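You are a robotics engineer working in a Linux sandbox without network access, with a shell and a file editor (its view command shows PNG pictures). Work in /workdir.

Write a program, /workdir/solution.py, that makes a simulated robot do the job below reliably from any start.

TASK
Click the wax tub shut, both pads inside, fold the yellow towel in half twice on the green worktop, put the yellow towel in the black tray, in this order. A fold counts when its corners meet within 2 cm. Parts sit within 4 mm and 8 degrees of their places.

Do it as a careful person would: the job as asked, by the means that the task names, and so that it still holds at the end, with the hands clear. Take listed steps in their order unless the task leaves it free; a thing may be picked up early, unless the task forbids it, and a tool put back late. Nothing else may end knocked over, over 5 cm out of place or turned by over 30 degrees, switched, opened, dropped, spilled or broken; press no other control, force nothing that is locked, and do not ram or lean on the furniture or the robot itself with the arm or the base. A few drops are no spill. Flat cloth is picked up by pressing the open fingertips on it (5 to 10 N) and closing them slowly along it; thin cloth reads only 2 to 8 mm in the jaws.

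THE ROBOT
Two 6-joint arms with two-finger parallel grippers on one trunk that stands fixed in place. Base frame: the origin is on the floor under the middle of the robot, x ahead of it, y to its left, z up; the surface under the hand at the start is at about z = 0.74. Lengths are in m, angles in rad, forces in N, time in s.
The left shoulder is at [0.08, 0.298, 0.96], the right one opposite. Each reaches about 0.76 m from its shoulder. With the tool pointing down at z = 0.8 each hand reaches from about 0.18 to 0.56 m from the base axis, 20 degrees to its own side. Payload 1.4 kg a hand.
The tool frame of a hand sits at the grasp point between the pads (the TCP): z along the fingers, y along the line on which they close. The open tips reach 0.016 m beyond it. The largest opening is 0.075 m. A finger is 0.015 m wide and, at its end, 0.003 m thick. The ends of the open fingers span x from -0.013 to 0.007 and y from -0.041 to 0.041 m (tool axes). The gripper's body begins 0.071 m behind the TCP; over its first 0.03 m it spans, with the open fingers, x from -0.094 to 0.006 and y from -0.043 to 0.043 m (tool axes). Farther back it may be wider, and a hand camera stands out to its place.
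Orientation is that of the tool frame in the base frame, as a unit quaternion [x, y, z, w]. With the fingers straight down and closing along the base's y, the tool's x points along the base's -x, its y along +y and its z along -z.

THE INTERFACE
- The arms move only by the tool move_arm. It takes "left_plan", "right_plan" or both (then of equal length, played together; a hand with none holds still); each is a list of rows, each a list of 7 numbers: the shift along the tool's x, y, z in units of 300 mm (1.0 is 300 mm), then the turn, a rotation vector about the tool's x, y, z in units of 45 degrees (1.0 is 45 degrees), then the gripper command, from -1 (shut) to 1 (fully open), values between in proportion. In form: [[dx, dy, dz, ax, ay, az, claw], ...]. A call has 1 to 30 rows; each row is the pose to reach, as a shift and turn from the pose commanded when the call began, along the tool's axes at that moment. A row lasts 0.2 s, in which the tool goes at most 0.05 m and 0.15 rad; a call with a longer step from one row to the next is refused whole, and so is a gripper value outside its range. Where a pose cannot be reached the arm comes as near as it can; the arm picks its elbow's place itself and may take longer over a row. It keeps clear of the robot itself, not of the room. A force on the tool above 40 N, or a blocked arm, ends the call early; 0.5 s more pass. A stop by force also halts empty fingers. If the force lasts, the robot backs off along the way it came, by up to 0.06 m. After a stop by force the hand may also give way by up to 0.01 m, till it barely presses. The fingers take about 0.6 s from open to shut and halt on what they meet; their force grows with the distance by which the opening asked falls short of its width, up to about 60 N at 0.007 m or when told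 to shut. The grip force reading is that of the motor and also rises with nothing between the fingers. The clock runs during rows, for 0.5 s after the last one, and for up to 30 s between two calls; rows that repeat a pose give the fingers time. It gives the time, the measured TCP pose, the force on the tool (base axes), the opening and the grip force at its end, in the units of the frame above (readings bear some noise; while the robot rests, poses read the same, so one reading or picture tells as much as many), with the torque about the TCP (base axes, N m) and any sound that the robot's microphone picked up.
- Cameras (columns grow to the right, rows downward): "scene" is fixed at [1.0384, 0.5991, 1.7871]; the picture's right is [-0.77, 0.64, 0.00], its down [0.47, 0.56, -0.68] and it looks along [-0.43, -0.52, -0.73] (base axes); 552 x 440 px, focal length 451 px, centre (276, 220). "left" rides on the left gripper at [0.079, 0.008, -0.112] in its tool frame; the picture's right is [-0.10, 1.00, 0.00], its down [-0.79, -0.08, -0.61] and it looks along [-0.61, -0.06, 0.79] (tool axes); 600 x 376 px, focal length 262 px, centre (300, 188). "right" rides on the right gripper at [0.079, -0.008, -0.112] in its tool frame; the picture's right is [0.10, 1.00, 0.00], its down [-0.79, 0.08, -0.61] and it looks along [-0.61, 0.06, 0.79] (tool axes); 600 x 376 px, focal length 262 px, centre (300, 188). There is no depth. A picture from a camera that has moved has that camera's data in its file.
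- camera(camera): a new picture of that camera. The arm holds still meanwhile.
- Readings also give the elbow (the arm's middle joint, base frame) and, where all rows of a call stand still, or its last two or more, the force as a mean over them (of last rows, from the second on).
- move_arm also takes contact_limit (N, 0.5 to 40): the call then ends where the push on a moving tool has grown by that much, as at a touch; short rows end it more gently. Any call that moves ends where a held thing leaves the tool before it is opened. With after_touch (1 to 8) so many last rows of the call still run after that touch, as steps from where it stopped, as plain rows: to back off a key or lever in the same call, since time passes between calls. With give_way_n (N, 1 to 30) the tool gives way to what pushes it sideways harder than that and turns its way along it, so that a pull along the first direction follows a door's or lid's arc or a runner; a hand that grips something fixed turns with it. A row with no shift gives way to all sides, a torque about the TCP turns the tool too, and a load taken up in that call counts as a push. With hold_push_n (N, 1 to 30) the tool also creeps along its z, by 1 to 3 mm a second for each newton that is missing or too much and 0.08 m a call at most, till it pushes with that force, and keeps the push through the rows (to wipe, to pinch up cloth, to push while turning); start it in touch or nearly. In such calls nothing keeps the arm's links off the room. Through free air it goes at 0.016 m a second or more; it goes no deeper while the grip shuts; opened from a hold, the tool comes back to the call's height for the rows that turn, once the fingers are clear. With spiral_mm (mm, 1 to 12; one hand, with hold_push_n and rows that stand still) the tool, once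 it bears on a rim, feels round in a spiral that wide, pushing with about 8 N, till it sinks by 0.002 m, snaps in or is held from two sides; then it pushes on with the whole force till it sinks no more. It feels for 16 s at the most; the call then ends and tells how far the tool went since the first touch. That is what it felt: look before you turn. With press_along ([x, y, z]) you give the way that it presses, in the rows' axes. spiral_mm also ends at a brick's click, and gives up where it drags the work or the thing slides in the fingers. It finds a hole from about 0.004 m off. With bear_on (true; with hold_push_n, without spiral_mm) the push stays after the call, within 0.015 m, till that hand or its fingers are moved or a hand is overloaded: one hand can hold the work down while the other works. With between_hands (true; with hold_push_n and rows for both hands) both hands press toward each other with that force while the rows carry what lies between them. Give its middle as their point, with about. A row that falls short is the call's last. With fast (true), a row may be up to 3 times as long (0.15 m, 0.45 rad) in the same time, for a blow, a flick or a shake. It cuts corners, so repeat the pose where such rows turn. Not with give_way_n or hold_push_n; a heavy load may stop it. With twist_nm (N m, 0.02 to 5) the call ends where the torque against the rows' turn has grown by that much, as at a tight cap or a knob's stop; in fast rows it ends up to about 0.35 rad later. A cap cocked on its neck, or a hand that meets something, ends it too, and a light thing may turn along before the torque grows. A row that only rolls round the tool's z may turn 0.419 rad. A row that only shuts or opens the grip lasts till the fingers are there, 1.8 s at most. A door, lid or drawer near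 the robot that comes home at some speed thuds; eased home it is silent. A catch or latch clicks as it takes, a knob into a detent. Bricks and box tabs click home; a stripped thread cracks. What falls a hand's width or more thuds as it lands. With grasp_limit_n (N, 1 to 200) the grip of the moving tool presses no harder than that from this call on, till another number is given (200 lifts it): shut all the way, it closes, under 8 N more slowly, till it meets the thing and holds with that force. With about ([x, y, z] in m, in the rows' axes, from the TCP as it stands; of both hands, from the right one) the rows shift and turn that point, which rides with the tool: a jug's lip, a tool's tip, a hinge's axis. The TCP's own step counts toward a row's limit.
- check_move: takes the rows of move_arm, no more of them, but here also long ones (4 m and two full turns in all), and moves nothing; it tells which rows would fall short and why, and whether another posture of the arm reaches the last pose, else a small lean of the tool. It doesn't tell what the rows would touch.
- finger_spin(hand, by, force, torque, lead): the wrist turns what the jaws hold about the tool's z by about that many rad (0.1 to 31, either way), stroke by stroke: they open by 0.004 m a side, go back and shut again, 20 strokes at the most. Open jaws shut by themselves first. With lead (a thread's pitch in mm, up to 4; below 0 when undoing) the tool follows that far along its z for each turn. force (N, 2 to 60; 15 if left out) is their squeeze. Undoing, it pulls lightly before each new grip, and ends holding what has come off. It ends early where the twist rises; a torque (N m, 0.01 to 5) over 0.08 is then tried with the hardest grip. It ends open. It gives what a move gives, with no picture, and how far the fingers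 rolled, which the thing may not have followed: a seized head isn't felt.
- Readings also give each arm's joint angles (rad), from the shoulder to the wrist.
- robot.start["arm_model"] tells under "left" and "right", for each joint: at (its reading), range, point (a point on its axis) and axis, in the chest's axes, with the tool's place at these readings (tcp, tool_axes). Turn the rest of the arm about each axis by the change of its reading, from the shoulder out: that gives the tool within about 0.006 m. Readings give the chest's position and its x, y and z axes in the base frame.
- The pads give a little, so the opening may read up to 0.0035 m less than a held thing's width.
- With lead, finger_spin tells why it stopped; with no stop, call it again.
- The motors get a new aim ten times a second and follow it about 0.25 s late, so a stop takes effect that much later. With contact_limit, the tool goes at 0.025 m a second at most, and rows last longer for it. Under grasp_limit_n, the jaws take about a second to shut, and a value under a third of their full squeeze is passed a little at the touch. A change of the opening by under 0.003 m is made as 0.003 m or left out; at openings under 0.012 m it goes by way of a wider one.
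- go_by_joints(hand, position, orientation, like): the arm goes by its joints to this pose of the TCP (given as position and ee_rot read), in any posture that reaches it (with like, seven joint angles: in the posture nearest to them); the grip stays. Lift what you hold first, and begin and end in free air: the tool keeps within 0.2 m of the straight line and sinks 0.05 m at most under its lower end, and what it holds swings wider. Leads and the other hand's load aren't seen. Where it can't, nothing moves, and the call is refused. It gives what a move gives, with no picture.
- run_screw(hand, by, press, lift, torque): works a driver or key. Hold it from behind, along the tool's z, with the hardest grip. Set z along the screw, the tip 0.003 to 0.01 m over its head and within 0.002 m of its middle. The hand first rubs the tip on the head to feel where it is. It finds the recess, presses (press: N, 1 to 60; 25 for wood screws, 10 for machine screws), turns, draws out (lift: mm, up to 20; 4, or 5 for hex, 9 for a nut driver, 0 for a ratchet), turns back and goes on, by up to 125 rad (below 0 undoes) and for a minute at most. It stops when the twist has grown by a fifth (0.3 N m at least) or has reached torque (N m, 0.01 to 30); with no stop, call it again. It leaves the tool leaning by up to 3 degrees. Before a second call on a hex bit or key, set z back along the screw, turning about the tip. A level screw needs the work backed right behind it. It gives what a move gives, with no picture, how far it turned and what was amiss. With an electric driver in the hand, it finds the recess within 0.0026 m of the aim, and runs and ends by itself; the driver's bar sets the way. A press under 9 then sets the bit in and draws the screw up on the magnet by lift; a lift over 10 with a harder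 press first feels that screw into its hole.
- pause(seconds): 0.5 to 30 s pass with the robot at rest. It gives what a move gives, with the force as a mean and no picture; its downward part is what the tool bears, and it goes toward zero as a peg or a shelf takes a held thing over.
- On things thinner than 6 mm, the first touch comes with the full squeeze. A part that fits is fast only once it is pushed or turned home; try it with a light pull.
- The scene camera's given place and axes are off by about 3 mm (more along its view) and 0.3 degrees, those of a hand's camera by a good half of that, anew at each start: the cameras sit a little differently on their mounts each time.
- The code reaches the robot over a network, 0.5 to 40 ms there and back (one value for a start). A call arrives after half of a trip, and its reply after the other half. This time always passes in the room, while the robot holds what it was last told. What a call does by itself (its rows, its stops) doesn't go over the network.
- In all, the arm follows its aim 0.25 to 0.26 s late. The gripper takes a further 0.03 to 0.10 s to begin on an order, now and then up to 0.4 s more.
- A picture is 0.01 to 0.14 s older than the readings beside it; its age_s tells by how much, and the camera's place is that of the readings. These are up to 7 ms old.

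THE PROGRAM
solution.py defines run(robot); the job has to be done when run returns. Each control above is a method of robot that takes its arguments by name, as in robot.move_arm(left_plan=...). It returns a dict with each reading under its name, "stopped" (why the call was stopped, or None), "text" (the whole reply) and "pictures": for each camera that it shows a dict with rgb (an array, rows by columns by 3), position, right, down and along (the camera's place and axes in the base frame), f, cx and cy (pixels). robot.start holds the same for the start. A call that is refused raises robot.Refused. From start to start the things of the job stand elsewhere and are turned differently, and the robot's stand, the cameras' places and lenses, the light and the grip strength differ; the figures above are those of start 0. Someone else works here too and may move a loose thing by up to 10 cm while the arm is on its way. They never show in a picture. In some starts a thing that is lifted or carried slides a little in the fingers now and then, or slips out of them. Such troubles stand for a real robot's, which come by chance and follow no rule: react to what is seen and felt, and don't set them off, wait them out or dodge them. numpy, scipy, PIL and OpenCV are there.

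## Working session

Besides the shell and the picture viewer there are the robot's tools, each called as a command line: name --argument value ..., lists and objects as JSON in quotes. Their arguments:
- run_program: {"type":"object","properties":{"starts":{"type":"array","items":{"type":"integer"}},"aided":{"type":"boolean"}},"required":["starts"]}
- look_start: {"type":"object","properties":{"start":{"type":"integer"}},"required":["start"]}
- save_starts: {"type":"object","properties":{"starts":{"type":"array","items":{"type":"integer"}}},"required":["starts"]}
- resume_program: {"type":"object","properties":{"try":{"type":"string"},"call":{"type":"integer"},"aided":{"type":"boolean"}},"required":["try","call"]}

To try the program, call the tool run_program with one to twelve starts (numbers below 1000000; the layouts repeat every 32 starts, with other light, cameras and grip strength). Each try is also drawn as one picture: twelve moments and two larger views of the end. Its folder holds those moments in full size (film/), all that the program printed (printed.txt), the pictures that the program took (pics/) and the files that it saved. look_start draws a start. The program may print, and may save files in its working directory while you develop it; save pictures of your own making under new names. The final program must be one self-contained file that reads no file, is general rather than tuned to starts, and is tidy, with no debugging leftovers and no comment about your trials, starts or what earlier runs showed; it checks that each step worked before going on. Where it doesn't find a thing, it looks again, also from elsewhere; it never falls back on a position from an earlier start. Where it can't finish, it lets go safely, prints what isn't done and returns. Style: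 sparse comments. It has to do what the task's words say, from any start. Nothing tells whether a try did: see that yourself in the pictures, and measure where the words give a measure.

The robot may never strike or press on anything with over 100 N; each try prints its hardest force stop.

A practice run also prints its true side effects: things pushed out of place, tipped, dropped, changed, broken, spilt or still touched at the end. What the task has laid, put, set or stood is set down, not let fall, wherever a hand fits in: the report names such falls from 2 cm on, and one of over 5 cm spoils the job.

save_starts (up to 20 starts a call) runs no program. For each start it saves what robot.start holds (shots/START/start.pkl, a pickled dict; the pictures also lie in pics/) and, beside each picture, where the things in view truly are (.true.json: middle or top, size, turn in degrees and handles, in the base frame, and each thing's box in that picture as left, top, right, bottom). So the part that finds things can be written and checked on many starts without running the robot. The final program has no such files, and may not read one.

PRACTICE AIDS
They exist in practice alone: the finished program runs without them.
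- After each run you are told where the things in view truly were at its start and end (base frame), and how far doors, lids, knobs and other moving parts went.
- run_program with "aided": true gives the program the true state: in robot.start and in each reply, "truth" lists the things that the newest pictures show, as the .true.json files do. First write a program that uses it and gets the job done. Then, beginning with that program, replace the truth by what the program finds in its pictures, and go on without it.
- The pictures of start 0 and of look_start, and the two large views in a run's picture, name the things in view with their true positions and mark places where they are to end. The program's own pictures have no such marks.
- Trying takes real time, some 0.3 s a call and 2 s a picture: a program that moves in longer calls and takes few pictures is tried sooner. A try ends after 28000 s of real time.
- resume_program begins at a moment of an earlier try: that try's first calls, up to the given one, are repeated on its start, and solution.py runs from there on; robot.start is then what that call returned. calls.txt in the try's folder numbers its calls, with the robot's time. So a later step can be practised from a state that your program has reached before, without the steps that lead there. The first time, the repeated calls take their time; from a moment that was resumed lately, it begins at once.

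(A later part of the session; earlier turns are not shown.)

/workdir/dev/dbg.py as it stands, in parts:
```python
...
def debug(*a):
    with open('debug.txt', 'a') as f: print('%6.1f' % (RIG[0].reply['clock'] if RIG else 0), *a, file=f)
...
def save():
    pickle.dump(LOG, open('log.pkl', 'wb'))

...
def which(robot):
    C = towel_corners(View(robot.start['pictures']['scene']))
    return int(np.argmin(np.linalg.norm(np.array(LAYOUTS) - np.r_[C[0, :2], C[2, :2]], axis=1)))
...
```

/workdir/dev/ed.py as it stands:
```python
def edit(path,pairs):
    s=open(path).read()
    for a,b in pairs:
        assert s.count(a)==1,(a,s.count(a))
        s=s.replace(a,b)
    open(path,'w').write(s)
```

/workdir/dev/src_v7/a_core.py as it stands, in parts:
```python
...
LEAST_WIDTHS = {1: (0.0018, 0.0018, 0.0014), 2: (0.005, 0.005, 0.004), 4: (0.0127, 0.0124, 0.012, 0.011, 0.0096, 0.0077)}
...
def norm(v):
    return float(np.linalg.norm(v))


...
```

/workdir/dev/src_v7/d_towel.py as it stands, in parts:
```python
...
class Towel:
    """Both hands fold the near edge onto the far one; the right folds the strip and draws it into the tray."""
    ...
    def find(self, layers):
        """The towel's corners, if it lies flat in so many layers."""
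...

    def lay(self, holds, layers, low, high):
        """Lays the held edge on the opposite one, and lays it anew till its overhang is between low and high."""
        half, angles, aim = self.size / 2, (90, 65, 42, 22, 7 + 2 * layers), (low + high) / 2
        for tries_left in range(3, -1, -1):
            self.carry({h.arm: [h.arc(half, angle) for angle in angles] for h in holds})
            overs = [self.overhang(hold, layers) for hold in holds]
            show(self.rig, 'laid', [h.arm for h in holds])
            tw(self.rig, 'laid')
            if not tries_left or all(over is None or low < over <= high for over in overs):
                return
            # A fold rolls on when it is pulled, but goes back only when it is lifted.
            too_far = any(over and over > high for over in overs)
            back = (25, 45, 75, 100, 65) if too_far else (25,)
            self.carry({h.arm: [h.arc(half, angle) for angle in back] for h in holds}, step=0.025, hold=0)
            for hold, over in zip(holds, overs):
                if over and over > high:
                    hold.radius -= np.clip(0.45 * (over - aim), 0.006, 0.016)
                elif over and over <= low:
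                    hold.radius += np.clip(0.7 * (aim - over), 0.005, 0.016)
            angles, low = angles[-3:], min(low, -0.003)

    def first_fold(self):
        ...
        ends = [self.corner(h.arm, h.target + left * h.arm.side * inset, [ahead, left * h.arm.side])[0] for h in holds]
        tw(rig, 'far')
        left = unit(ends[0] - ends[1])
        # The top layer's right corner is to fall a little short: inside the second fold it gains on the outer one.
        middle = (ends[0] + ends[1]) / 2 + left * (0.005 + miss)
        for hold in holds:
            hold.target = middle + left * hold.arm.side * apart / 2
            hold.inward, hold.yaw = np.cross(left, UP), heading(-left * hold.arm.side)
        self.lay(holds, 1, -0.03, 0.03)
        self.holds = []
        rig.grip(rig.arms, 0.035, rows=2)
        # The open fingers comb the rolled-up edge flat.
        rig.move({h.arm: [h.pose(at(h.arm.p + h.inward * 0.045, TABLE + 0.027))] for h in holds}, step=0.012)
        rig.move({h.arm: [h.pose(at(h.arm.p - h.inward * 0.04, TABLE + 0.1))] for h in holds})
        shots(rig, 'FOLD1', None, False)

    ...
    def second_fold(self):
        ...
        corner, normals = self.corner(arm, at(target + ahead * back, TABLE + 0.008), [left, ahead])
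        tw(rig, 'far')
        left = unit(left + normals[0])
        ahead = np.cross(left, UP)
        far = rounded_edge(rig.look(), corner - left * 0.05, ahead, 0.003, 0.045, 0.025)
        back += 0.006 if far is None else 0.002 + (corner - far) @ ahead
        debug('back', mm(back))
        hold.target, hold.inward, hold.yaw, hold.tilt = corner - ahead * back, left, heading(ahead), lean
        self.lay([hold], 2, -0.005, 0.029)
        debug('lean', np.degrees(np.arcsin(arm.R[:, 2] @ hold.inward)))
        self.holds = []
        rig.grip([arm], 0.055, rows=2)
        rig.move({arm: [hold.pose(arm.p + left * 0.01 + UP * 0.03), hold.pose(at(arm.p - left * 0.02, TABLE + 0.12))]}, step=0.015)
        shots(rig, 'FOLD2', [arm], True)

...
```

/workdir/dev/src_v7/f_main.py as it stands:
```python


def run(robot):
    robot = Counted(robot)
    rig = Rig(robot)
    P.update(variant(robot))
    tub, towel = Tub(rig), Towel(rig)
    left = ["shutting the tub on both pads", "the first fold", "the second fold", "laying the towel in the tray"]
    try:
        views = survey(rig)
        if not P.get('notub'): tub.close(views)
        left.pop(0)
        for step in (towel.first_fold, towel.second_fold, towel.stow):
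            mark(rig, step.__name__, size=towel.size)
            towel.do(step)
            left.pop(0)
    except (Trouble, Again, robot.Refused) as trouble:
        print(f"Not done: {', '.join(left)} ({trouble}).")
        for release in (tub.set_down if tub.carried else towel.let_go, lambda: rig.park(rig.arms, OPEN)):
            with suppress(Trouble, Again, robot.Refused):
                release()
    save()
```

View /workdir/runs/137_start1058/film.png

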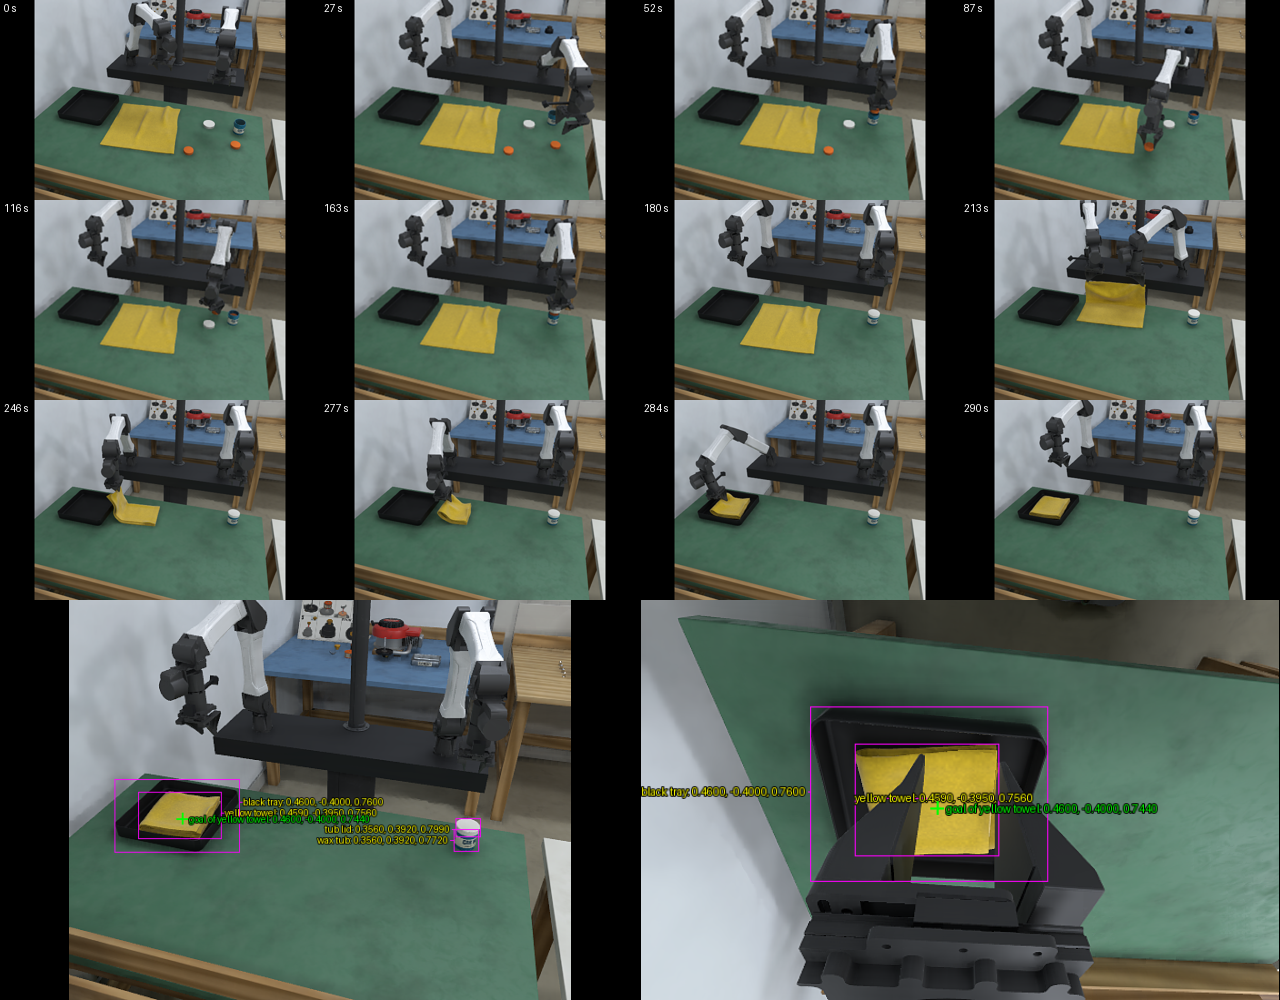

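```bash
cd /workdir && for d in runs/105_start310 runs/119_start402; do echo == $d; grep -B8 -A8 "towel has slipped" $d/debug.txt | cut -c1-200; tail -3 $d/debug.txt | cut -c1-200; cat $d/printed.txt; done; grep -l "out of reach)\.\|stuck in the tub" runs/1[0-3]?_*/printed.txt
```

```text
== runs/105_start310
  16.2    TOWEL  [[233, 148, 744], [276, -192, 743], [631, -151, 745], [584, 202, 744]] 0.757 0.98
  20.2 approach left [229.3 134.9 744. ] [231.2 134.6 744. ]
  20.2 approach right [ 269.9 -175.9  744. ] [ 270.9 -180.9  744. ]
  21.6 approach left [231.2 134.6 744. ] [231.2 135.5 744. ]
  21.6 approach right [ 270.9 -180.9  744. ] [ 270.5 -180.9  744. ]
  28.0 pressed | l tip [240.8 140.2 744.6] F [-1.1  0.2  8.4] w 35.9 g 0 | r tip [ 277.6 -182.5  742.7] F [-0.3  0.  10.3] w 36.0 g 0
  33.1 shut | l tip [246.8 142.3 745. ] F [ 0.2 -1.   2.6] w 4.3 g 35 | r tip [ 277.7 -186.   742.8] F [-0.6  0.1  3.2] w 1.3 g 57
  34.5 STOP stopped in row 4 (right hand): the held thing left the tool; the commanded pose is now the measured one
  34.5 AGAIN the towel has slipped
  42.5 find [[219.6, 153.7], [273.8, -198.1], [625.8, -150.2], [571.4, 205.2]] [-0.9 -1.5  2.8 -1.2]
  42.5    TOWEL  [[227, 151, 747], [277, -197, 746], [628, -152, 745], [575, 203, 744]] 0.751 0.99
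  46.7 approach left [221.9 138.8 744. ] [224.8 136.8 744. ]
  46.7 approach right [ 271.5 -183.3  744. ] [ 272.5 -187.9  744. ]
  48.1 approach left [224.8 136.8 744. ] [224.2 136.3 744. ]
  48.1 approach right [ 272.5 -187.9  744. ] [ 272.2 -187.7  744. ]
  55.0 pressed | l tip [234.3 139.9 744. ] F [-0.1 -1.7 11.2] w 35.8 g 0 | r tip [ 280.5 -189.5  742.6] F [-0.1  1.1 10.3] w 36.1 g 0
  64.5 shut | l tip [239.7 141.2 744.2] F [ 0.5 -1.3  4.5] w 3.8 g 57 | r tip [ 285.5 -188.7  742.4] F [-0.1 -0.1  4. ] w 2.4 g 57
 184.0 STOWED | r tip [ 335.1 -389.7  879.4] F [-0.1 -0.3 -1.6] w 40.1 g 0
 184.0    TOWEL STOWED [[436, -261, 753], [436, -257, 759], [443, -268, 764], [439, -257, 747]] 0.778 0.26
 185.5 stowed [[-86.9, -94.2], [99.4, 87.7]]
== runs/119_start402
  18.4 find [[267.6, 51.9], [303.7, -286.9], [659.9, -254.3], [620.6, 99.2]] [-15.8   1.2  -0.8  -0.4]
  18.4    TOWEL  [[271, 52, 744], [305, -290, 743], [661, -257, 745], [622, 97, 744]] 0.757 0.98
  23.4 approach left [269.2  37.  744. ] [271.4  38.1 744. ]
  23.4 approach right [ 302.1 -272.   744. ] [ 302.  -279.6  744. ]
  25.8 approach left [271.4  38.1 744. ] [270.7  37.3 744. ]
  25.8 approach right [ 302.  -279.6  744. ] [ 302.2 -279.2  744. ]
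  30.9 pressed | l tip [281.9  39.6 743.3] F [ 0.9 -1.6  9.6] w 36.0 g 0 | r tip [ 308.1 -279.   739.8] F [ 0.3 -0.3  9.5] w 36.0 g 0
  34.2 shut | l tip [287.6  40.6 743.5] F [0.1 0.2 4.3] w 3.7 g 58 | r tip [ 310.3 -282.   739.8] F [-1.1  1.   4.3] w 1.0 g 57
  35.7 AGAIN the towel has slipped
  44.5 find [[259.7, 55.8], [300.2, -293.9], [656.3, -255.6], [609.4, 99.1]] [-4.   2.1  1.7 -3.7]
  44.5    TOWEL  [[263, 54, 743], [303, -297, 748], [657, -258, 745], [612, 97, 744]] 0.749 0.99
  49.4 approach left [261.6  40.9 744. ] [262.7  39.9 744. ]
  49.4 approach right [ 298.4 -279.   744. ] [ 299.4 -286.   744. ]
  51.9 approach left [262.7  39.9 744. ] [262.2  40.1 744. ]
  51.9 approach right [ 299.4 -286.   744. ] [ 299.4 -285.4  744. ]
  56.9 pressed | l tip [271.5  43.9 743.6] F [ 0.6 -1.5  7.3] w 36.4 g 0 | r tip [ 306.2 -284.6  739.4] F [-0.4  0.5 10.4] w 36.4 g 0
  71.0 shut | l tip [276.9  44.7 743.6] F [0.4 0.4 3.3] w 3.9 g 58 | r tip [ 312.  -284.2  739.3] F [-0.7  0.7  4.2] w 2.2 g 58
 193.1 STOWED | r tip [ 385.9 -488.2  878.7] F [-0.3  0.4 -1.8] w 40.1 g 0
 194.3    TOWEL STOWED [[492, -361, 753], [487, -354, 760], [494, -369, 765], [492, -365, 747]] 0.773 0.26
 196.1 stowed [[-82.8, -97.5], [110.2, 91.9]]
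runs/110_start1016/printed.txt
runs/110_start1018/printed.txt
runs/110_start1020/printed.txt
runs/110_start1022/printed.txt
runs/111_start1016/printed.txt
runs/111_start1018/printed.txt
runs/115_start360/printed.txt
```

```bash
cd /workdir && echo "{'all': dict(notub=1)}" > dev/variants.txt && cat > /tmp/force.py <<'EOF'

LEAST_WIDTHS[1] = (0.02, 0.0018, 0.0014)
LEAST_WIDTHS[2] = (0.02, 0.005, 0.004)
EOF
./mk.sh src/c_tub.py src/d_towel.py src/e_survey.py /tmp/force.py src/f_main.py
```

```text
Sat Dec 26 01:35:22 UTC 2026
```

run_program --starts '[507,508,509,510,511,512]' --aided true

```text
start 507: the program ran to its end; ended at 243 s after 186 calls; force stops 0; side effects: none; picture: runs/138_start507/film.png
truly, at the start (base frame, m): wax tub middle [0.435, 0.223, 0.772], turned -26.0 degrees; wax pad middle [0.321, 0.062, 0.748], turned -19.0 degrees; wax pad middle [0.578, 0.117, 0.748], turned -74.0 degrees; tub lid middle [0.398, 0.321, 0.747], turned 70.0 degrees; yellow towel middle [0.509, -0.138, 0.744], its own corners [[0.297, -0.015, 0.744], [0.376, -0.349, 0.743], [0.724, -0.269, 0.745], [0.639, 0.076, 0.744]], 98% lying open; green worktop top [0.552, -0.15, 0.74], turned -90.0 degrees; black tray top [0.41, -0.5, 0.744], turned -90.0 degrees; black tray middle [0.41, -0.5, 0.76], turned -90.0 degrees
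truly, at the end (base frame, m): wax tub middle [0.435, 0.223, 0.772], turned -26.0 degrees; wax pad middle [0.321, 0.062, 0.748], turned -19.0 degrees; wax pad middle [0.578, 0.117, 0.748], turned -74.0 degrees; tub lid middle [0.398, 0.321, 0.747], turned 70.0 degrees; yellow towel middle [0.413, -0.509, 0.756], its own corners [[0.491, -0.414, 0.752], [0.48, -0.41, 0.758], [0.491, -0.421, 0.765], [0.495, -0.415, 0.747]], 26% lying open; green worktop top [0.552, -0.15, 0.74], turned -90.0 degrees; black tray top [0.41, -0.5, 0.744], turned -90.0 degrees; black tray middle [0.41, -0.5, 0.76], turned -90.0 degrees

start 508: the program ran to its end; ended at 249 s after 196 calls; force stops 0; side effects: none; picture: runs/138_start508/film.png
truly, at the start (base frame, m): wax tub middle [0.417, 0.421, 0.772], turned 35.0 degrees; wax pad middle [0.484, 0.191, 0.748], turned 110.0 degrees; wax pad middle [0.418, 0.279, 0.748], turned -163.0 degrees; tub lid middle [0.345, 0.186, 0.747], turned -46.0 degrees; yellow towel middle [0.435, -0.071, 0.744], its own corners [[0.223, 0.053, 0.744], [0.301, -0.281, 0.743], [0.649, -0.203, 0.745], [0.566, 0.143, 0.744]], 98% lying open; green worktop top [0.552, -0.1, 0.74], turned -90.0 degrees; black tray top [0.41, -0.45, 0.744], turned -90.0 degrees
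truly, at the end (base frame, m): wax tub middle [0.417, 0.421, 0.772], turned 35.0 degrees; wax pad middle [0.484, 0.191, 0.748], turned 110.0 degrees; wax pad middle [0.418, 0.279, 0.748], turned -163.0 degrees; tub lid middle [0.345, 0.186, 0.747], turned -46.0 degrees; yellow towel middle [0.415, -0.459, 0.756], its own corners [[0.493, -0.371, 0.752], [0.486, -0.354, 0.752], [0.489, -0.364, 0.763], [0.493, -0.373, 0.747]], 26% lying open; green worktop top [0.552, -0.1, 0.74], turned -90.0 degrees; black tray top [0.41, -0.45, 0.744], turned -90.0 degrees; black tray middle [0.41, -0.45, 0.76], turned -90.0 degrees

start 509: the program ran to its end; ended at 259 s after 199 calls; force stops 0; side effects: none; picture: runs/138_start509/film.png
truly, at the start (base frame, m): wax tub middle [0.272, 0.275, 0.772], turned 92.0 degrees; wax pad middle [0.361, 0.343, 0.748], turned -69.0 degrees; wax pad middle [0.405, 0.44, 0.748], turned 161.0 degrees; tub lid middle [0.303, 0.457, 0.747], turned -2.0 degrees; yellow towel middle [0.467, 0.083, 0.744], its own corners [[0.27, 0.229, 0.744], [0.311, -0.111, 0.743], [0.666, -0.072, 0.745], [0.621, 0.281, 0.744]], 98% lying open; green worktop top [0.502, 0.05, 0.74], turned -90.0 degrees; black tray top [0.36, -0.3, 0.744], turned -90.0 degrees; black tray middle [0.36, -0.3, 0.76], turned -90.0 degrees
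truly, at the end (base frame, m): wax tub middle [0.272, 0.275, 0.772], turned 92.0 degrees; wax pad middle [0.361, 0.343, 0.748], turned -69.0 degrees; wax pad middle [0.405, 0.44, 0.748], turned 161.0 degrees; tub lid middle [0.303, 0.457, 0.747], turned -2.0 degrees; yellow towel middle [0.361, -0.307, 0.756], its own corners [[0.442, -0.215, 0.752], [0.429, -0.203, 0.759], [0.438, -0.221, 0.764], [0.443, -0.216, 0.747]], 27% lying open; green worktop top [0.502, 0.05, 0.74], turned -90.0 degrees; black tray top [0.36, -0.3, 0.744], turned -90.0 degrees; black tray middle [0.36, -0.3, 0.76], turned -90.0 degrees

start 510: the program ran to its end; ended at 202 s after 167 calls; force stops 0; side effects: none; picture: runs/138_start510/film.png
truly, at the start (base frame, m): wax tub middle [0.39, 0.443, 0.772], turned 144.0 degrees; wax pad middle [0.443, 0.243, 0.748], turned -154.0 degrees; wax pad middle [0.509, 0.465, 0.748], turned -168.0 degrees; tub lid middle [0.354, 0.268, 0.747], turned 89.0 degrees; yellow towel middle [0.463, 0.004, 0.744], its own corners [[0.264, 0.147, 0.744], [0.31, -0.193, 0.743], [0.664, -0.148, 0.745], [0.614, 0.204, 0.744]], 98% lying open; green worktop top [0.552, 0.0, 0.74], turned -90.0 degrees; black tray top [0.41, -0.35, 0.744], turned -90.0 degrees; black tray middle [0.41, -0.35, 0.76], turned -90.0 degrees
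truly, at the end (base frame, m): wax tub middle [0.39, 0.443, 0.772], turned 144.0 degrees; wax pad middle [0.443, 0.243, 0.748], turned -154.0 degrees; wax pad middle [0.509, 0.465, 0.748], turned -168.0 degrees; tub lid middle [0.354, 0.268, 0.747], turned 89.0 degrees; yellow towel middle [0.414, -0.346, 0.756], its own corners [[0.489, -0.251, 0.752], [0.482, -0.244, 0.756], [0.484, -0.253, 0.764], [0.492, -0.253, 0.747]], 26% lying open; green worktop top [0.552, 0.0, 0.74], turned -90.0 degrees; black tray top [0.41, -0.35, 0.744], turned -90.0 degrees; black tray middle [0.41, -0.35, 0.76], turned -90.0 degrees

start 511: the program ran to its end; ended at 245 s after 193 calls; force stops 0; side effects: none; picture: runs/138_start511/film.png
truly, at the start (base frame, m): wax tub middle [0.368, 0.225, 0.772], turned -10.0 degrees; wax pad middle [0.62, 0.329, 0.748], turned -20.0 degrees; wax pad middle [0.517, 0.229, 0.748], turned 91.0 degrees; tub lid middle [0.566, 0.424, 0.747], turned 30.0 degrees; yellow towel middle [0.558, -0.002, 0.744], its own corners [[0.361, 0.144, 0.744], [0.402, -0.197, 0.743], [0.757, -0.157, 0.745], [0.711, 0.196, 0.744]], 98% lying open; green worktop top [0.652, -0.05, 0.74], turned -90.0 degrees; black tray top [0.51, -0.4, 0.744], turned -90.0 degrees
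truly, at the end (base frame, m): wax tub middle [0.368, 0.225, 0.772], turned -10.0 degrees; wax pad middle [0.62, 0.329, 0.748], turned -20.0 degrees; wax pad middle [0.517, 0.229, 0.748], turned 91.0 degrees; tub lid middle [0.566, 0.424, 0.747], turned 30.0 degrees; yellow towel middle [0.511, -0.408, 0.756], its own corners [[0.585, -0.319, 0.754], [0.575, -0.301, 0.749], [0.582, -0.311, 0.763], [0.586, -0.32, 0.748]], 27% lying open; green worktop top [0.652, -0.05, 0.74], turned -90.0 degrees; black tray top [0.51, -0.4, 0.744], turned -90.0 degrees; black tray middle [0.51, -0.4, 0.76], turned -90.0 degrees

start 512: the program ran to its end; ended at 227 s after 175 calls; force stops 0; side effects: none; picture: runs/138_start512/film.png
truly, at the start (base frame, m): wax tub middle [0.521, 0.421, 0.772], turned -122.0 degrees; wax pad middle [0.546, 0.19, 0.748], turned -23.0 degrees; wax pad middle [0.328, 0.356, 0.748], turned 1.0 degrees; tub lid middle [0.442, 0.222, 0.747], turned 128.0 degrees; yellow towel middle [0.498, -0.047, 0.744], its own corners [[0.304, 0.104, 0.744], [0.338, -0.238, 0.743], [0.693, -0.206, 0.745], [0.656, 0.147, 0.744]], 97% lying open; green worktop top [0.602, -0.05, 0.74], turned -90.0 degrees; black tray top [0.46, -0.4, 0.744], turned -90.0 degrees
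truly, at the end (base frame, m): wax tub middle [0.521, 0.421, 0.772], turned -122.0 degrees; wax pad middle [0.546, 0.19, 0.748], turned -23.0 degrees; wax pad middle [0.328, 0.356, 0.748], turned 1.0 degrees; tub lid middle [0.442, 0.222, 0.747], turned 128.0 degrees; yellow towel middle [0.462, -0.396, 0.756], its own corners [[0.543, -0.305, 0.752], [0.537, -0.3, 0.753], [0.543, -0.312, 0.765], [0.541, -0.306, 0.747]], 25% lying open; green worktop top [0.602, -0.05, 0.74], turned -90.0 degrees; black tray top [0.46, -0.4, 0.744], turned -90.0 degrees; black tray middle [0.46, -0.4, 0.76], turned -90.0 degrees
```

```bash
cd /workdir && python3 dev/d2.py 138; python3 dev/t30.py 138 | head -9; for s in 508 511; do echo == $s; grep -E "TOWEL|shut|AGAIN|overhang|back|approach" runs/138_start$s/debug.txt | sed -n '/TOWEL FOLD1/,/TOWEL FOLD2/p' | cut -c1-170; done
```

```text
 507  -7   1  -4  11  12 -90 -15  -8  -2  -4  15 -15  -4   5  -6  16   0 13 AGAIN
 508  -0   4   3  12  12 -88  -6  -5  10   4  11  -7  -4  19   9  20   0 9 AGAIN
 509  -4   5   2  11  11 -90 -14 -13  19   9  24 -14  -5  13  -5  20  20 11 AGAIN
 510  -2   3   5  11  12 -89  -8 -11   8   1  11 -10  -8   9   0  13   8 11 AGAIN
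 511  -3   3   2  16  16 -84  -8  -7  23  21  24 -11  -4  19   9  22   8 -5 21 AGAIN
 512   3   4   1  13  13 -89  -3  -2   8  -1   9  -4   2   6  -6  13   0 11 AGAIN
       a  ya   b  yb  m1 tip exB exC eyB eyC  m2 sxB sxC syB syC  mS pitch
      -2   3   2  12  13 -88  -9  -8  11   5  16 -10  -4  12   0  18   6
     3.3 1.3 2.6 1.7 1.6 2.1 4.2 3.5 8.1 8.2 6.1 3.8 3.0 5.7 6.6 3.4 7.2
                 a   ya    b   yb   zB  ovL  ovR   wl   gl   wr   gr   Bx   By   Bz   tx   ty   tz  LBx  LBy  LBz  mCx  mCy stop
138_start509    -4    5    2   11   18    3    3  3.2   60  3.5   60    2  -13    6  -31   25   22    2  -14    6    0    0    1
138_start507    -7    1   -4   11   11   -3   -4  3.8   54  2.4   54    2   -6   17  -35   27   22    2   -6   17    0    0    0
138_start508    -0    4    3   12   19    5   -3  4.1   36  4.4    6    1   -7    2  -31   18   22    1   -7    2    0    0    2
138_start510    -2    3    5   11   20    1   -2  4.3   16  4.3   15    1  -10    1  -30   23   24   -1  -10    1    0    0    0
138_start512     3    4    1   13   17   -3    0  4.0   60  3.3   60    3   -7   -0  -34   23   22    3   -8    0    0    0    2
138_start511    -3    3    2   16   16   -7  -14  3.8   52  2.7   52   -1   -3    5  -32   24   22   -1   -2    3    0    0    0
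mean          -2.2  3.3  1.5 12.3 16.8 -0.7 -3.3  3.9 46.3  3.4 41.2  1.3 -7.7  5.1 -32.3 23.2 22.2  1.0 -8.0  5.1  0.0  0.0  0.8
sd             3.3  1.3  2.6  1.7  2.9  4.1  5.3  0.3 15.8  0.7 22.0  1.3  3.3  5.8  1.8  2.7  0.7  1.3  3.6  5.7  0.0  0.0  0.9
== 508
 101.6    TOWEL FOLD1 [[467, 118, 751], [545, -221, 759], [545, -233, 745], [468, 114, 744]] 0.759 0.51
 105.5    TOWEL  [[467, 118, 751], [545, -221, 759], [545, -233, 745], [468, 114, 744]] 0.759 0.51
 109.5 approach right [ 465.8 -248.1  748. ] [ 463.6 -249.   748. ]
 111.8 approach right [ 463.6 -249.   748. ] [ 464.1 -248.8  748. ]
 127.4 shut | r tip [ 452.6 -226.4  744.5] F [-0.5 -1.1  5.3] w 6.7 g 39
 133.8    TOWEL UNDONE [[470, 111, 750], [539, -231, 759], [539, -244, 745], [470, 107, 744]] 0.762 0.51
 133.8 AGAIN the jaws hold too few layers
 136.0    TOWEL  [[470, 111, 750], [539, -231, 759], [539, -244, 745], [470, 107, 744]] 0.762 0.51
 139.9 approach right [ 461. -259.  748.] [ 460.9 -251.6  748. ]
 142.3 approach right [ 460.9 -251.6  748. ] [ 460.9 -248.3  748. ]
 160.2 shut | r tip [ 448.5 -226.2  743.5] F [-0.4  0.3  5.6] w 7.4 g 45
 162.9    TOWEL lift [[473, 106, 750], [531, -225, 795], [520, -248, 767], [473, 102, 744]] 0.808 0.48
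 162.9 back 84.3
 166.3    TOWEL far [[517, -54, 750], [545, -264, 899], [531, -292, 878], [517, -57, 744]] 0.913 0.32
 166.3 back 89.6
 171.1 overhang right [9, 'h'] radius 146.0
 171.1    TOWEL laid [[517, -54, 749], [505, -53, 773], [507, -122, 782], [517, -57, 743]] 0.799 0.25
 176.0    TOWEL FOLD2 [[517, -54, 748], [510, -48, 748], [511, -54, 760], [517, -57, 743]] 0.773 0.26
== 511
  99.3    TOWEL FOLD1 [[508, 175, 755], [559, -166, 756], [559, -182, 745], [511, 172, 744]] 0.756 0.51
 103.5    TOWEL  [[508, 175, 755], [559, -166, 756], [559, -182, 745], [511, 172, 744]] 0.756 0.51
 107.9 approach right [ 488.6 -191.8  748. ] [ 483.  -190.6  748. ]
 110.6 approach right [ 483.  -190.6  748. ] [ 482.9 -189.8  748. ]
 121.3 shut | r tip [ 477.  -167.3  745. ] F [ 0.8 -0.3  5.3] w 9.9 g 35
 128.9    TOWEL UNDONE [[510, 169, 753], [553, -176, 757], [554, -190, 745], [512, 165, 744]] 0.763 0.5
 128.9 AGAIN the jaws hold too few layers
 131.5    TOWEL  [[510, 169, 753], [553, -176, 757], [554, -190, 745], [512, 165, 744]] 0.763 0.5
 135.8 approach right [ 489.3 -201.5  748. ] [ 479.3 -193.1  748. ]
 138.3 approach right [ 479.3 -193.1  748. ] [ 480.8 -189.2  748. ]
 151.7 shut | r tip [ 472.5 -163.6  746.9] F [ 1.3 -0.7  5.8] w 7.4 g 52
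 154.3    TOWEL lift [[512, 166, 753], [547, -168, 791], [539, -191, 768], [514, 162, 744]] 0.807 0.48
 154.3 back 84.6
 157.8    TOWEL far [[543, -17, 753], [565, -226, 898], [553, -254, 889], [545, -21, 744]] 0.912 0.32
 157.8 back 96.9
 162.7 overhang right [-5, 'h'] radius 147.4
 162.7    TOWEL laid [[543, -17, 753], [529, -22, 783], [527, -81, 790], [545, -21, 743]] 0.801 0.25
 167.3 overhang right [21, 'h'] radius 159.5
 167.3    TOWEL laid [[543, -17, 753], [530, -9, 784], [528, -69, 790], [545, -21, 743]] 0.796 0.24
 172.4    TOWEL FOLD2 [[543, -17, 751], [535, 1, 743], [536, -1, 757], [545, -21, 743]] 0.77 0.27
numpy/lib/_function_base_impl.py:3065: RuntimeWarning: invalid value encountered in divide
  c /= stddev[:, None]
numpy/lib/_function_base_impl.py:3066: RuntimeWarning: invalid value encountered in divide
  c /= stddev[None, :]
```

```bash
cd /workdir && cat > dev/t33.py <<'EOF'
import sys,glob,re,numpy as np
np.set_printoptions(precision=2,suppress=True,linewidth=250)
num=lambda s: np.array(s.split(),float)
R=[];N=[]
for d in sorted(sum([glob.glob('/workdir/runs/%s_*'%a) for a in sys.argv[1].split(',')],[])):
    try: T=open(d+'/debug.txt').read()
    except: continue
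    if 'TOWEL FOLD2' not in T or 'MARK second' not in T or 'TOWEL FOLD1' not in T: continue
    t=T[T.find('MARK second'):T.find('TOWEL FOLD2')+200]
    G=lambda tag,t=t: [np.array(eval(x),float) for x in re.findall(r'TOWEL %s (\[\[.*\]\])'%tag,t)]
    F1=G('FOLD1',T)[-1]; F=G('FOLD2')[-1]; l=F1[3,:2]-F1[2,:2]; l/=np.linalg.norm(l)
    ov=re.findall(r"overhang right \[(\S+), '(.)'\] radius (\S+)",t)
    La=G('laid')
    if not ov or len(ov)!=len(La): print(d[14:],'no reading',len(ov),len(La),(F[2,:2]-F[3,:2])@l); continue
    if len(ov)>1: print(d[14:],'RELAY',ov,[round((x[2,:2]-x[3,:2])@l) for x in La],[round((x[1,:2]-x[3,:2])@l) for x in La],'->',round((F[2,:2]-F[3,:2])@l),round((F[1,:2]-F[3,:2])@l)); continue
    sh=re.findall(r'shut . r tip \[(.*?)\].* w (\S+) g (\S+)',t)[-1]; pr=re.findall(r'pressed . r tip \[(.*?)\]',t)[-1]
    ap=re.findall(r'approach right \[.*?\] \[(.*?)\]',t)[-1]; tip=num(re.findall(r'laid . r tip \[(.*?)\]',t)[-1])
    pre=G('')[-1] if G('') else F1
    co=num(re.findall(r'corner \S+ right \[(.*?)\]',t)[-1]); far=G('far')[-1]
    lift=re.findall(r'lift . r tip \[(.*?)\].* w (\S+) g (\S+)',t)[-1]; Li=G('lift')[-1]
    R.append([(F[2,:2]-F[3,:2])@l,(F[1,:2]-F[3,:2])@l,float(ov[0][0]),float(ov[0][2]),(La[0][2,:2]-La[0][3,:2])@l,(La[0][1,:2]-La[0][3,:2])@l,(tip[:2]-La[0][3,:2])@l,tip[2]-740,
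      (num(sh[0])-num(ap))[:2]@l,(num(sh[0])[:2]-pre[2,:2])@l,(num(sh[0])-num(pr))[:2]@l,float(sh[1]),(co[:2]-far[3,:2])@l,(F1[0,:2]-F1[3,:2])@l,(F1[1,:2]-F1[2,:2])@l,float(re.findall(r'pitch (\S+)',t)[-1]),float((re.findall(r'lean (\S+)',t) or [0])[-1]),(F[3,:2]-far[3,:2])@l,t.count('AGAIN')]); N.append(d[14:])
R=np.array(R); names='eC eB ov rad lC lB tip tz bite biteT drift w cerr ya yb pit lean mD again'.split()
print(len(R),' '*10,' '.join('%5s'%n for n in names))
if len(sys.argv)>2:
  for i in np.argsort(R[:,0]): print(N[i].ljust(13),' '.join('%5.0f'%x if n not in('w','rad') else '%5.1f'%x for n,x in zip(names,R[i])))
print('mean'.ljust(13),' '.join('%5.1f'%x for x in R.mean(0))); print('sd'.ljust(13),' '.join('%5.1f'%x for x in R.std(0)))
for k in (0,1,2): print(('corr '+names[k]).ljust(13),' '.join('%5.0f'%(100*x) for x in np.corrcoef(R.T)[k]))
np.save('/tmp/R.npy',R)
EOF
python3 dev/t33.py 10?,11? 2>&1 | cut -c1-200 | tail -30; python3 dev/t33.py 12?,13? v
```

```text
numpy/lib/_function_base_impl.py:3065: RuntimeWarning: invalid value encountered in divide
  c /= stddev[:, None]
numpy/lib/_function_base_impl.py:3066: RuntimeWarning: invalid value encountered in divide
  c /= stddev[None, :]
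102_start257 RELAY [('29', 'h', '139.1'), ('16', 'h', '128.8')] [-77, -89] [-54, -66] -> -1 6
102_start289 RELAY [('21', 'h', '139.8'), ('11', 'h', '133.0')] [-76, -80] [-67, -73] -> -30 -17
105_start301 RELAY [('42', 'h', '144.8'), ('23', 'h', '128.8')] [-82, -90] [-55, -65] -> -11 0
83               eC    eB    ov   rad    lC    lB   tip    tz  bite biteT drift     w  cerr    ya    yb   pit  lean    mD again
mean           -3.9   4.0  14.1 143.9 -70.2 -22.1 -36.9  25.5  27.1  27.6   8.4   7.7   3.9   1.4  12.9   6.9 -10.5   0.1   0.0
sd              6.1   5.7   6.8   2.0   9.2  19.2   4.1   1.5   2.7   2.9   2.2   1.1   3.1   2.5   3.1   6.8   0.8   0.4   0.0
corr eC         100    83    33    13     6     8    48    22    10    28    -3   -18    43    37    26   -17    11    -4   nan
corr eB          83   100    24     9    19   -28    38    21    35    45    27    -8    25    30    -8   -13    27    -5   nan
corr ov          33    24   100    16   -23    -6    -1    -7     6    16     2     8    -6   -20    -1    16   -25   -12   nan
120_start400 RELAY [('35', 'h', '147.1'), ('21', 'h', '136.9')] [-56, -64] [-32, -43] -> -4 8
126_start449 RELAY [('33', 'h', '148.1'), ('30', 'h', '138.5'), ('16', 'h', '130.5')] [-62, -72, -82] [9, -1, -13] -> -16 -14
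138_start511 RELAY [('-5', 'h', '147.4'), ('21', 'h', '159.5')] [-57, -45] [1, 14] -> 21 23
54               eC    eB    ov   rad    lC    lB   tip    tz  bite biteT drift     w  cerr    ya    yb   pit  lean    mD again
126_start445    -12    -1    16 148.8   -75   -37   -41    26    24    25     8   8.6    -4    -1     9    16   -11     0     0
120_start404    -10     3    15 145.7   -64   -30   -38    26    24    26     5   9.4     4    -1    12     4   -12     0     0
126_start444    -10     2    18 146.7   -57   -25   -40    24    27    28    10  11.0     3    -1     8     4   -12     0     0
126_start450     -9     0    17 146.0   -73    -3   -37    27    25    25     8   7.6     2     0    11     0   -11     1     0
134_start497     -8     4    23 147.4   -61   -32   -37    25    25    26     9   9.0     1    -3    12     8   -11     0     0
126_start451     -8     3    15 146.0   -67    -6   -40    25    25    22     8   7.4    -1    -3     9     0   -11     1     0
136_start1043    -6     5     8 146.7   -63   -31   -40    26    25    25     9   7.7    -2    -2    14     4   -11     0     0
125_start414     -6     3    24 148.1   -79    -4   -31    26    24    26     8   7.6     4     2    11    12   -11     0     0
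120_start403     -5     4     4 145.7   -66   -38   -39    26    27    26    10   7.4    -2    -2    10     4   -11     0     0
126_start461     -5     8    14 148.1   -70   -37   -31    26    24    27     8   9.0     6     1     7    12    -9     0     0
125_start429     -5     5    19 148.1   -59     3   -30    26    22    26     7   6.8     6    -1    12    12   -11     0     0
134_start479     -5     6     9 147.4   -65    -5   -33    26    23    22     6   8.3     3     0     8     8   -10     0     0
125_start432     -5     5    10 148.1   -67   -20   -34    26    24    24     8   7.8     6    -1    11    12   -11     0     0
125_start434     -5     4    10 146.0   -60    -4   -38    27    25    22     8   6.7     0     0    12     0   -11     0     0
125_start431     -4     5    15 146.0   -68    -1   -43    28    26    24     8   7.6    -2    -6    12     0   -11     0     0
138_start507     -4    -2    13 146.0   -74    -8   -39    27    27    31     9   8.2    -1     1    11     0   -11     0     1
122_start404     -4     3     9 145.0   -46    -8   -33    27    25    27     8   7.4     7     3    15     0    -9    -0     0
125_start435     -4     6     6 146.7   -67   -11   -36    26    24    22     6   6.4     1    -1     9     4   -10     1     0
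120_start409     -4     7    15 145.0   -72    -7   -33    26    25    25     7   6.6     0    -1    11     0   -10     0     0
120_start407     -4     6    20 145.7   -72     3   -36    26    25    25     8   6.3     2    -0    17     4    -9    -0     0
120_start408     -4    -2    12 145.7   -67   -11   -38    26    25    23     7   6.5     2    -2    15     4   -11     0     0
134_start481     -4     3    12 148.1   -72     2   -36    25    24    24     7   7.0     1    -2    16    12   -10     0     0
120_start401     -4     6    19 146.4   -75     1   -33    27    23    26     7   6.8     6     0    14     8   -11     0     0
125_start430     -3     4    14 146.0   -75    -5   -34    27    26    24     8   7.3     5     3    10     0   -11     0     0
134_start480     -3     7     6 146.0   -65   -27   -33    27    25    28     8   7.5     2     1    13     0   -11     0     0
134_start493     -3     7    24 148.8   -73   -44   -31    26    29    34    14   6.9     4    -0     9    16   -10     0     0
134_start484     -3     4     4 146.0   -68   -38   -40    27    25    27     8  10.4    -1    -1     8     0   -10    -1     0
120_start406     -3     5     8 146.4   -72    -1   -35    25    24    23     7   6.8     3     1    13     8    -9     0     0
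126_start448     -3     8    11 146.0   -63   -37   -32    27    29    32    12   7.2     3     1     7     0   -10     0     0
126_start447     -2     8     8 147.4   -61   -34   -31    26    24    25     7  10.9     6     2    10     8   -11    -0     0
120_start405     -2    -3    14 145.7   -68   -14   -35    27    26    23     8   6.8     3    -1    17     4   -11     0     0
125_start433     -2     4    27 146.7   -62    -4   -28    26    23    25     7   7.8     4    -0    11     4   -11     0     0
125_start412     -2     3    15 146.0   -59     1   -30    29    27    28     9   6.9     4     2    13     0   -10     0     0
125_start415     -1     7    14 147.4   -63   -27   -34    27    25    25     8   9.3     2     0    10     8   -11     0     0
126_start446     -1     5    18 148.1   -56    -5   -29    25    23    24     8   7.0     7     3    14    12   -12     0     0
134_start476     -1     5    17 146.0   -61   -16   -32    26    26    26     8   7.3     1     2    15     0   -11     0     0
134_start499     -1     2    14 146.7   -63    -9   -32    26    24    23     6   7.1     4     3    12     4   -11     0     0
138_start512     -1     8    11 146.0   -65    -1   -23    26    23    34     7   7.0     6     4    13     0   -11     0     1
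126_start453     -0     9    11 147.4   -64    -3   -28    26    24    26     8   7.2    10     4    10     8   -10     0     0
125_start413      0     4    15 149.5   -79    -1   -31    26    25    25     9   6.8     4     3    16    20   -11     0     0
134_start477      1     6    19 149.5   -75     5   -32    27    24    24     8   6.3     2     0    17    20   -11     0     0
125_start428      1    12     7 148.8   -67   -44   -34    28    24    27     8   9.0     5     2    13    16    -9     0     0
120_start411      1     7     5 145.0   -62    -2   -30    25    25    27     6   7.8     8     5    15     0   -11     0     0
126_start452      1    10    14 146.0   -55   -35   -36    28    32    31    13   7.3     3    -2    14     0   -10    -0     0
134_start506      2     9    19 149.5   -70     5   -30    26    24    25     8   8.3     6     1    16    20   -11     0     0
138_start510      2     8    11 147.4   -70     3   -30    26    23    29     6   6.8     5     3    11     8    -9     0     1
136_start1047     2    11    12 147.4   -58   -24   -33    25    25    26     8   7.3     2     0    12     8   -11     0     0
134_start494      3     7    13 146.0   -67   -17   -32    25    23    22     6   7.0     8     3    17     0   -11     1     0
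134_start495      3    10    22 146.0   -64    -7   -35    26    25    25     7   6.4     3     5    12     0   -10     0     0
120_start410      3     8    23 148.5   -76     3   -33    26    25    27     9   6.5     9     4    18    20   -10    -0     0
138_start508      4    10     9 146.0   -61     7   -25    26    24    37     6   7.4     7     4    12     0   -11     0     1
136_start1046     7    15    13 147.4   -56   -12   -28    24    24    25     7   6.6    11     7    15     8    -9     0     0
126_start474      8    16    11 149.5   -75    -1   -26    36    24    28     7   6.9     5     4    10    20    -8    -0     0
138_start509      9    19    11 149.5   -70   -13   -26    26    24    35     7   8.0     9     5    11    20   -10     0     1
mean           -2.2   5.9  13.8 147.0 -66.3 -13.1 -33.4  26.4  24.9  26.3   8.0   7.6   3.6   1.0  12.2   6.7 -10.5   0.0   0.1
sd              4.2   4.1   5.3   1.3   6.7  14.9   4.3   1.5   1.7   3.3   1.6   1.1   3.2   2.5   2.8   6.7   0.8   0.3   0.3
corr eC         100    77   -10    30     4    27    67    26    -9    32   -12   -33    60    70    31    28    43   -13    32
corr eB          77   100   -14    38    10    -2    59    22    -9    42    -5    -6    54    52    -6    34    50   -11    24
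corr ov         -10   -14   100    26   -20    22     7   -13     2    -3    17   -15     6    -9    17    26   -21     6   -17
```

```bash
cd /workdir && cat > dev/t34.py <<'EOF'
import sys,glob,re,numpy as np
np.set_printoptions(precision=2,suppress=True,linewidth=250)
num=lambda s: np.array(s.split(),float)
R=[];N=[]
for d in sorted(sum([glob.glob('/workdir/runs/%s_*'%a) for a in sys.argv[1].split(',')],[])):
    try: T=open(d+'/debug.txt').read()
    except: continue
    if 'TOWEL FOLD2' not in T or 'MARK second' not in T or 'TOWEL FOLD1' not in T or d.endswith('115_start376'): continue
    t1=T[T.find('MARK first'):T.find('MARK second')]; t=T[T.find('MARK second'):T.find('TOWEL FOLD2')+200]
    if t.count('overhang')!=1 or 'AGAIN' in t1+t: continue
    G=lambda tag,t=t: [np.array(eval(x),float) for x in re.findall(r'TOWEL %s (\[\[.*\]\])'%tag,t)]
    F1=G('FOLD1',T)[-1]; F=G('FOLD2')[-1]; l=F1[3,:2]-F1[2,:2]; l/=np.linalg.norm(l)
    f1=G('far',t1)[-1]; far=G('far')[-1]; S0=G('',t1)[-1]
    cl=num(re.findall(r'corner \S+ left \[(.*?)\]',t1)[-1]); cr=num(re.findall(r'corner \S+ right \[(.*?)\]',t1)[-1])
    co=num(re.findall(r'corner \S+ right \[(.*?)\]',t)[-1])
    fi=np.array(eval(re.findall(r'find (\[\[.*\]\])',t1)[-1]))
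    al=num(re.findall(r'approach left \[.*?\] \[(.*?)\]',t1)[-1]); ar=num(re.findall(r'approach right \[.*?\] \[(.*?)\]',t1)[-1])
    m=re.findall(r'lift \| l tip \[(.*?)\].* \| r tip \[(.*?)\]',t1)[-1]; L=G('lift',t1)[-1]
    la=re.findall(r'laid \| l tip \[(.*?)\].* \| r tip \[(.*?)\]',t1)[-1]; La=G('laid',t1)[-1]
    pr=re.findall(r'pressed \| l tip \[(.*?)\].* \| r tip \[(.*?)\]',t1)[-1]
    sh=re.findall(r'shut \| l tip \[(.*?)\].* \| r tip \[(.*?)\]',t1)[-1]
    y=lambda a,b:(a[:2]-b[:2])@l
    tip=num(re.findall(r'laid . r tip \[(.*?)\]',t)[-1])
    R.append([y(F[2],F[3]),y(F1[0],F1[3]),y(F1[1],F1[2]),y(cl,f1[3]),y(cr,f1[2]),y(co,far[3]),y(fi[0],S0[0]),y(fi[1],S0[1]),y(al,S0[0]),y(ar,S0[1]),y(L[0],num(m[0])),y(L[1],num(m[1])),y(num(la[0]),La[3]),y(num(la[1]),La[2]),y(num(la[0]),cl),y(num(la[1]),cr),y(La[0],num(la[0])),y(La[1],num(la[1])),y(F1[0],La[0]),y(F1[1],La[1]),y(num(pr[0]),al),y(num(pr[1]),ar),y(num(sh[0]),num(pr[0])),y(num(sh[1]),num(pr[1])),y(tip,co)]); N.append(d[14:])
R=np.array(R); names='eC ya yb cD cC c2 fA fB hA hB A-tl B-tr tl-D tr-C tl-cl tr-cr LA-tl LB-tr relA relB prl prr shl shr t2-c2'.split()
print(str(len(R)).ljust(9),' '.join('%5s'%n for n in names))
print('mean'.ljust(9),' '.join('%5.1f'%x for x in R.mean(0))); print('sd'.ljust(9),' '.join('%5.1f'%x for x in R.std(0)))
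for k in (0,1,2,5): print(('corr '+names[k]).ljust(9),' '.join('%5.0f'%(100*x) for x in np.corrcoef(R.T)[k]))
np.save('/tmp/R.npy',R)
EOF
python3 dev/t34.py 12?,13?;python3 dev/t34.py 10[3-9],11?,12?,13?
```

```text
49           eC    ya    yb    cD    cC    c2    fA    fB    hA    hB  A-tl  B-tr  tl-D  tr-C tl-cl tr-cr LA-tl LB-tr  relA  relB   prl   prr   shl   shr t2-c2
mean       -2.7   0.7  12.3   1.5   0.3   3.4   0.4   0.3 -14.6  14.2  10.6 -11.4 -12.5  25.0 -14.0  24.6  11.1 -11.6   2.2  -1.1   1.9  -0.4   0.4  -0.8 -37.0
sd          3.9   2.5   2.9   1.9   2.0   3.1   2.9   1.9   2.1   1.8   3.6   2.6   2.8   2.6   1.8   1.9   3.3   2.8   2.8   1.7   1.1   1.1   0.6   1.1   2.4
corr eC     100    66    39    15    19    55     9    24    36    11   -18     4    41    15    47    -1    -6     6    25    34    24     5    43    27    30
corr ya      66   100    20    38    47    73    11    45    33    14     0     0    56    25    45   -17    11   -10    19    20     2   -14    34    28    17
corr yb      39    20   100    23    25    26    -5     9    -7   -12   -33    44    37    46    28    35   -37    45    26    28    27    -6    14   -10   -10
corr c2      55    73    26    68    66   100    30    66    58    38   -19    -6    70    37    36   -22   -15   -17    13    22    -4   -28    11    27    -7
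123          eC    ya    yb    cD    cC    c2    fA    fB    hA    hB  A-tl  B-tr  tl-D  tr-C tl-cl tr-cr LA-tl LB-tr  relA  relB   prl   prr   shl   shr t2-c2
mean       -3.3   1.1  12.7   1.2   0.3   3.6   0.9   0.5 -15.0  14.3   9.8 -11.5 -12.3  25.3 -13.6  25.0  10.3 -11.8   3.1  -0.9   1.7  -0.5   0.4  -0.9 -39.0
sd          5.3   2.4   3.1   1.7   2.1   3.1   3.4   2.0   2.0   1.9   4.0   2.6   2.8   2.7   2.0   2.0   3.8   2.5   3.1   2.1   1.3   1.2   0.6   1.1   3.0
corr eC     100    42    28    23    27    44    24    25    37     5    -3     0    35    23    29     6     5    -3    -6    15     4    19    22   -16    21
corr ya      42   100    33    24    25    59     8    26    24    -1    12     3    50    20    50     4    22    -4     6    29    14    -6    35     3     5
corr yb      28    33   100    23    28    36    -1    19    -1    -5   -13    29    41    47    33    36   -12    35     4    44    18    -4    16   -26   -12
corr c2      44    59    36    68    66   100    29    65    52    37   -20   -11    68    51    37     1   -13   -20     1    13     9    -7    16    -2   -10
```

```bash
cd /workdir && cat > /tmp/e.py <<'EOF'
exec(open('dev/ed.py').read())
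edit('src/d_towel.py',[
('''    def lay(self, holds, layers, low, high):
        """Lays the held edge on the opposite one, and lays it anew till its overhang is between low and high."""
        half, angles, aim = self.size / 2, (90, 65, 42, 22, 7 + 2 * layers), (low + high) / 2
''','''    def lay(self, holds, layers, aim):
        """Lays the held edge on the opposite one, and lays it anew while its overhang is clearly off the aim."""
        half, angles = self.size / 2, (90, 65, 42, 22, 7 + 2 * layers)
'''),
('''            if not tries_left or all(over is None or low < over <= high for over in overs):
                return
''','''            misses = [0 if over is None or abs(over - aim) < 0.028 else np.sign(over - aim) for over in overs]
            if not tries_left or not any(misses):
                return
'''),
('''            too_far = any(over and over > high for over in overs)
            back = (25, 45, 75, 100, 65) if too_far else (25,)
''','''            back = (25, 45, 75, 100, 65) if max(misses) > 0 else (25,)
'''),
('''            for hold, over in zip(holds, overs):
                if over and over > high:
                    hold.radius -= np.clip(0.45 * (over - aim), 0.006, 0.016)
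                elif over and over <= low:
                    hold.radius += np.clip(0.7 * (aim - over), 0.005, 0.016)
            angles, low = angles[-3:], min(low, -0.003)
''','''            for hold, miss in zip(holds, misses):
                hold.radius -= 0.014 * miss
            angles = angles[-3:]
'''),
('self.lay(holds, 1, -0.03, 0.03)','self.lay(holds, 1, 0.0)'),
('self.lay([hold], 2, -0.005, 0.029)','self.lay([hold], 2, 0.015)'),
])
EOF
python3 /tmp/e.py && grep -n "def lay" -A20 src/d_towel.py
cat > /tmp/force.py <<'EOF'

_lay = Towel.lay
def lay(self, holds, layers, aim):
    k = which(self.rig.robot) % 4
    if layers == 1 + k // 2:
        for h in holds: h.radius += 0.03 * (1 - 2 * (k % 2))
    debug('FORCED', k)
    return _lay(self, holds, layers, aim)
Towel.lay = lay
EOF
./mk.sh src/c_tub.py src/d_towel.py src/e_survey.py /tmp/force.py src/f_main.py
```

```text
173:    def lay(self, holds, layers, aim):
174-        """Lays the held edge on the opposite one, and lays it anew while its overhang is clearly off the aim."""
175-        half, angles = self.size / 2, (90, 65, 42, 22, 7 + 2 * layers)
176-        for tries_left in range(3, -1, -1):
177-            self.carry({h.arm: [h.arc(half, angle) for angle in angles] for h in holds})
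178-            overs = [self.overhang(hold, layers) for hold in holds]
179-            show(self.rig, 'laid', [h.arm for h in holds])
180-            tw(self.rig, 'laid')
181-            misses = [0 if over is None or abs(over - aim) < 0.028 else np.sign(over - aim) for over in overs]
182-            if not tries_left or not any(misses):
183-                return
184-            # A fold rolls on when it is pulled, but goes back only when it is lifted.
185-            back = (25, 45, 75, 100, 65) if max(misses) > 0 else (25,)
186-            self.carry({h.arm: [h.arc(half, angle) for angle in back] for h in holds}, step=0.025, hold=0)
187-            for hold, miss in zip(holds, misses):
188-                hold.radius -= 0.014 * miss
189-            angles = angles[-3:]
190-
191-    def first_fold(self):
192-        rig, inset = self.rig, 0.015
193-        tray = rig.seek(find_tray, "tray")
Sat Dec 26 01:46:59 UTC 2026
```

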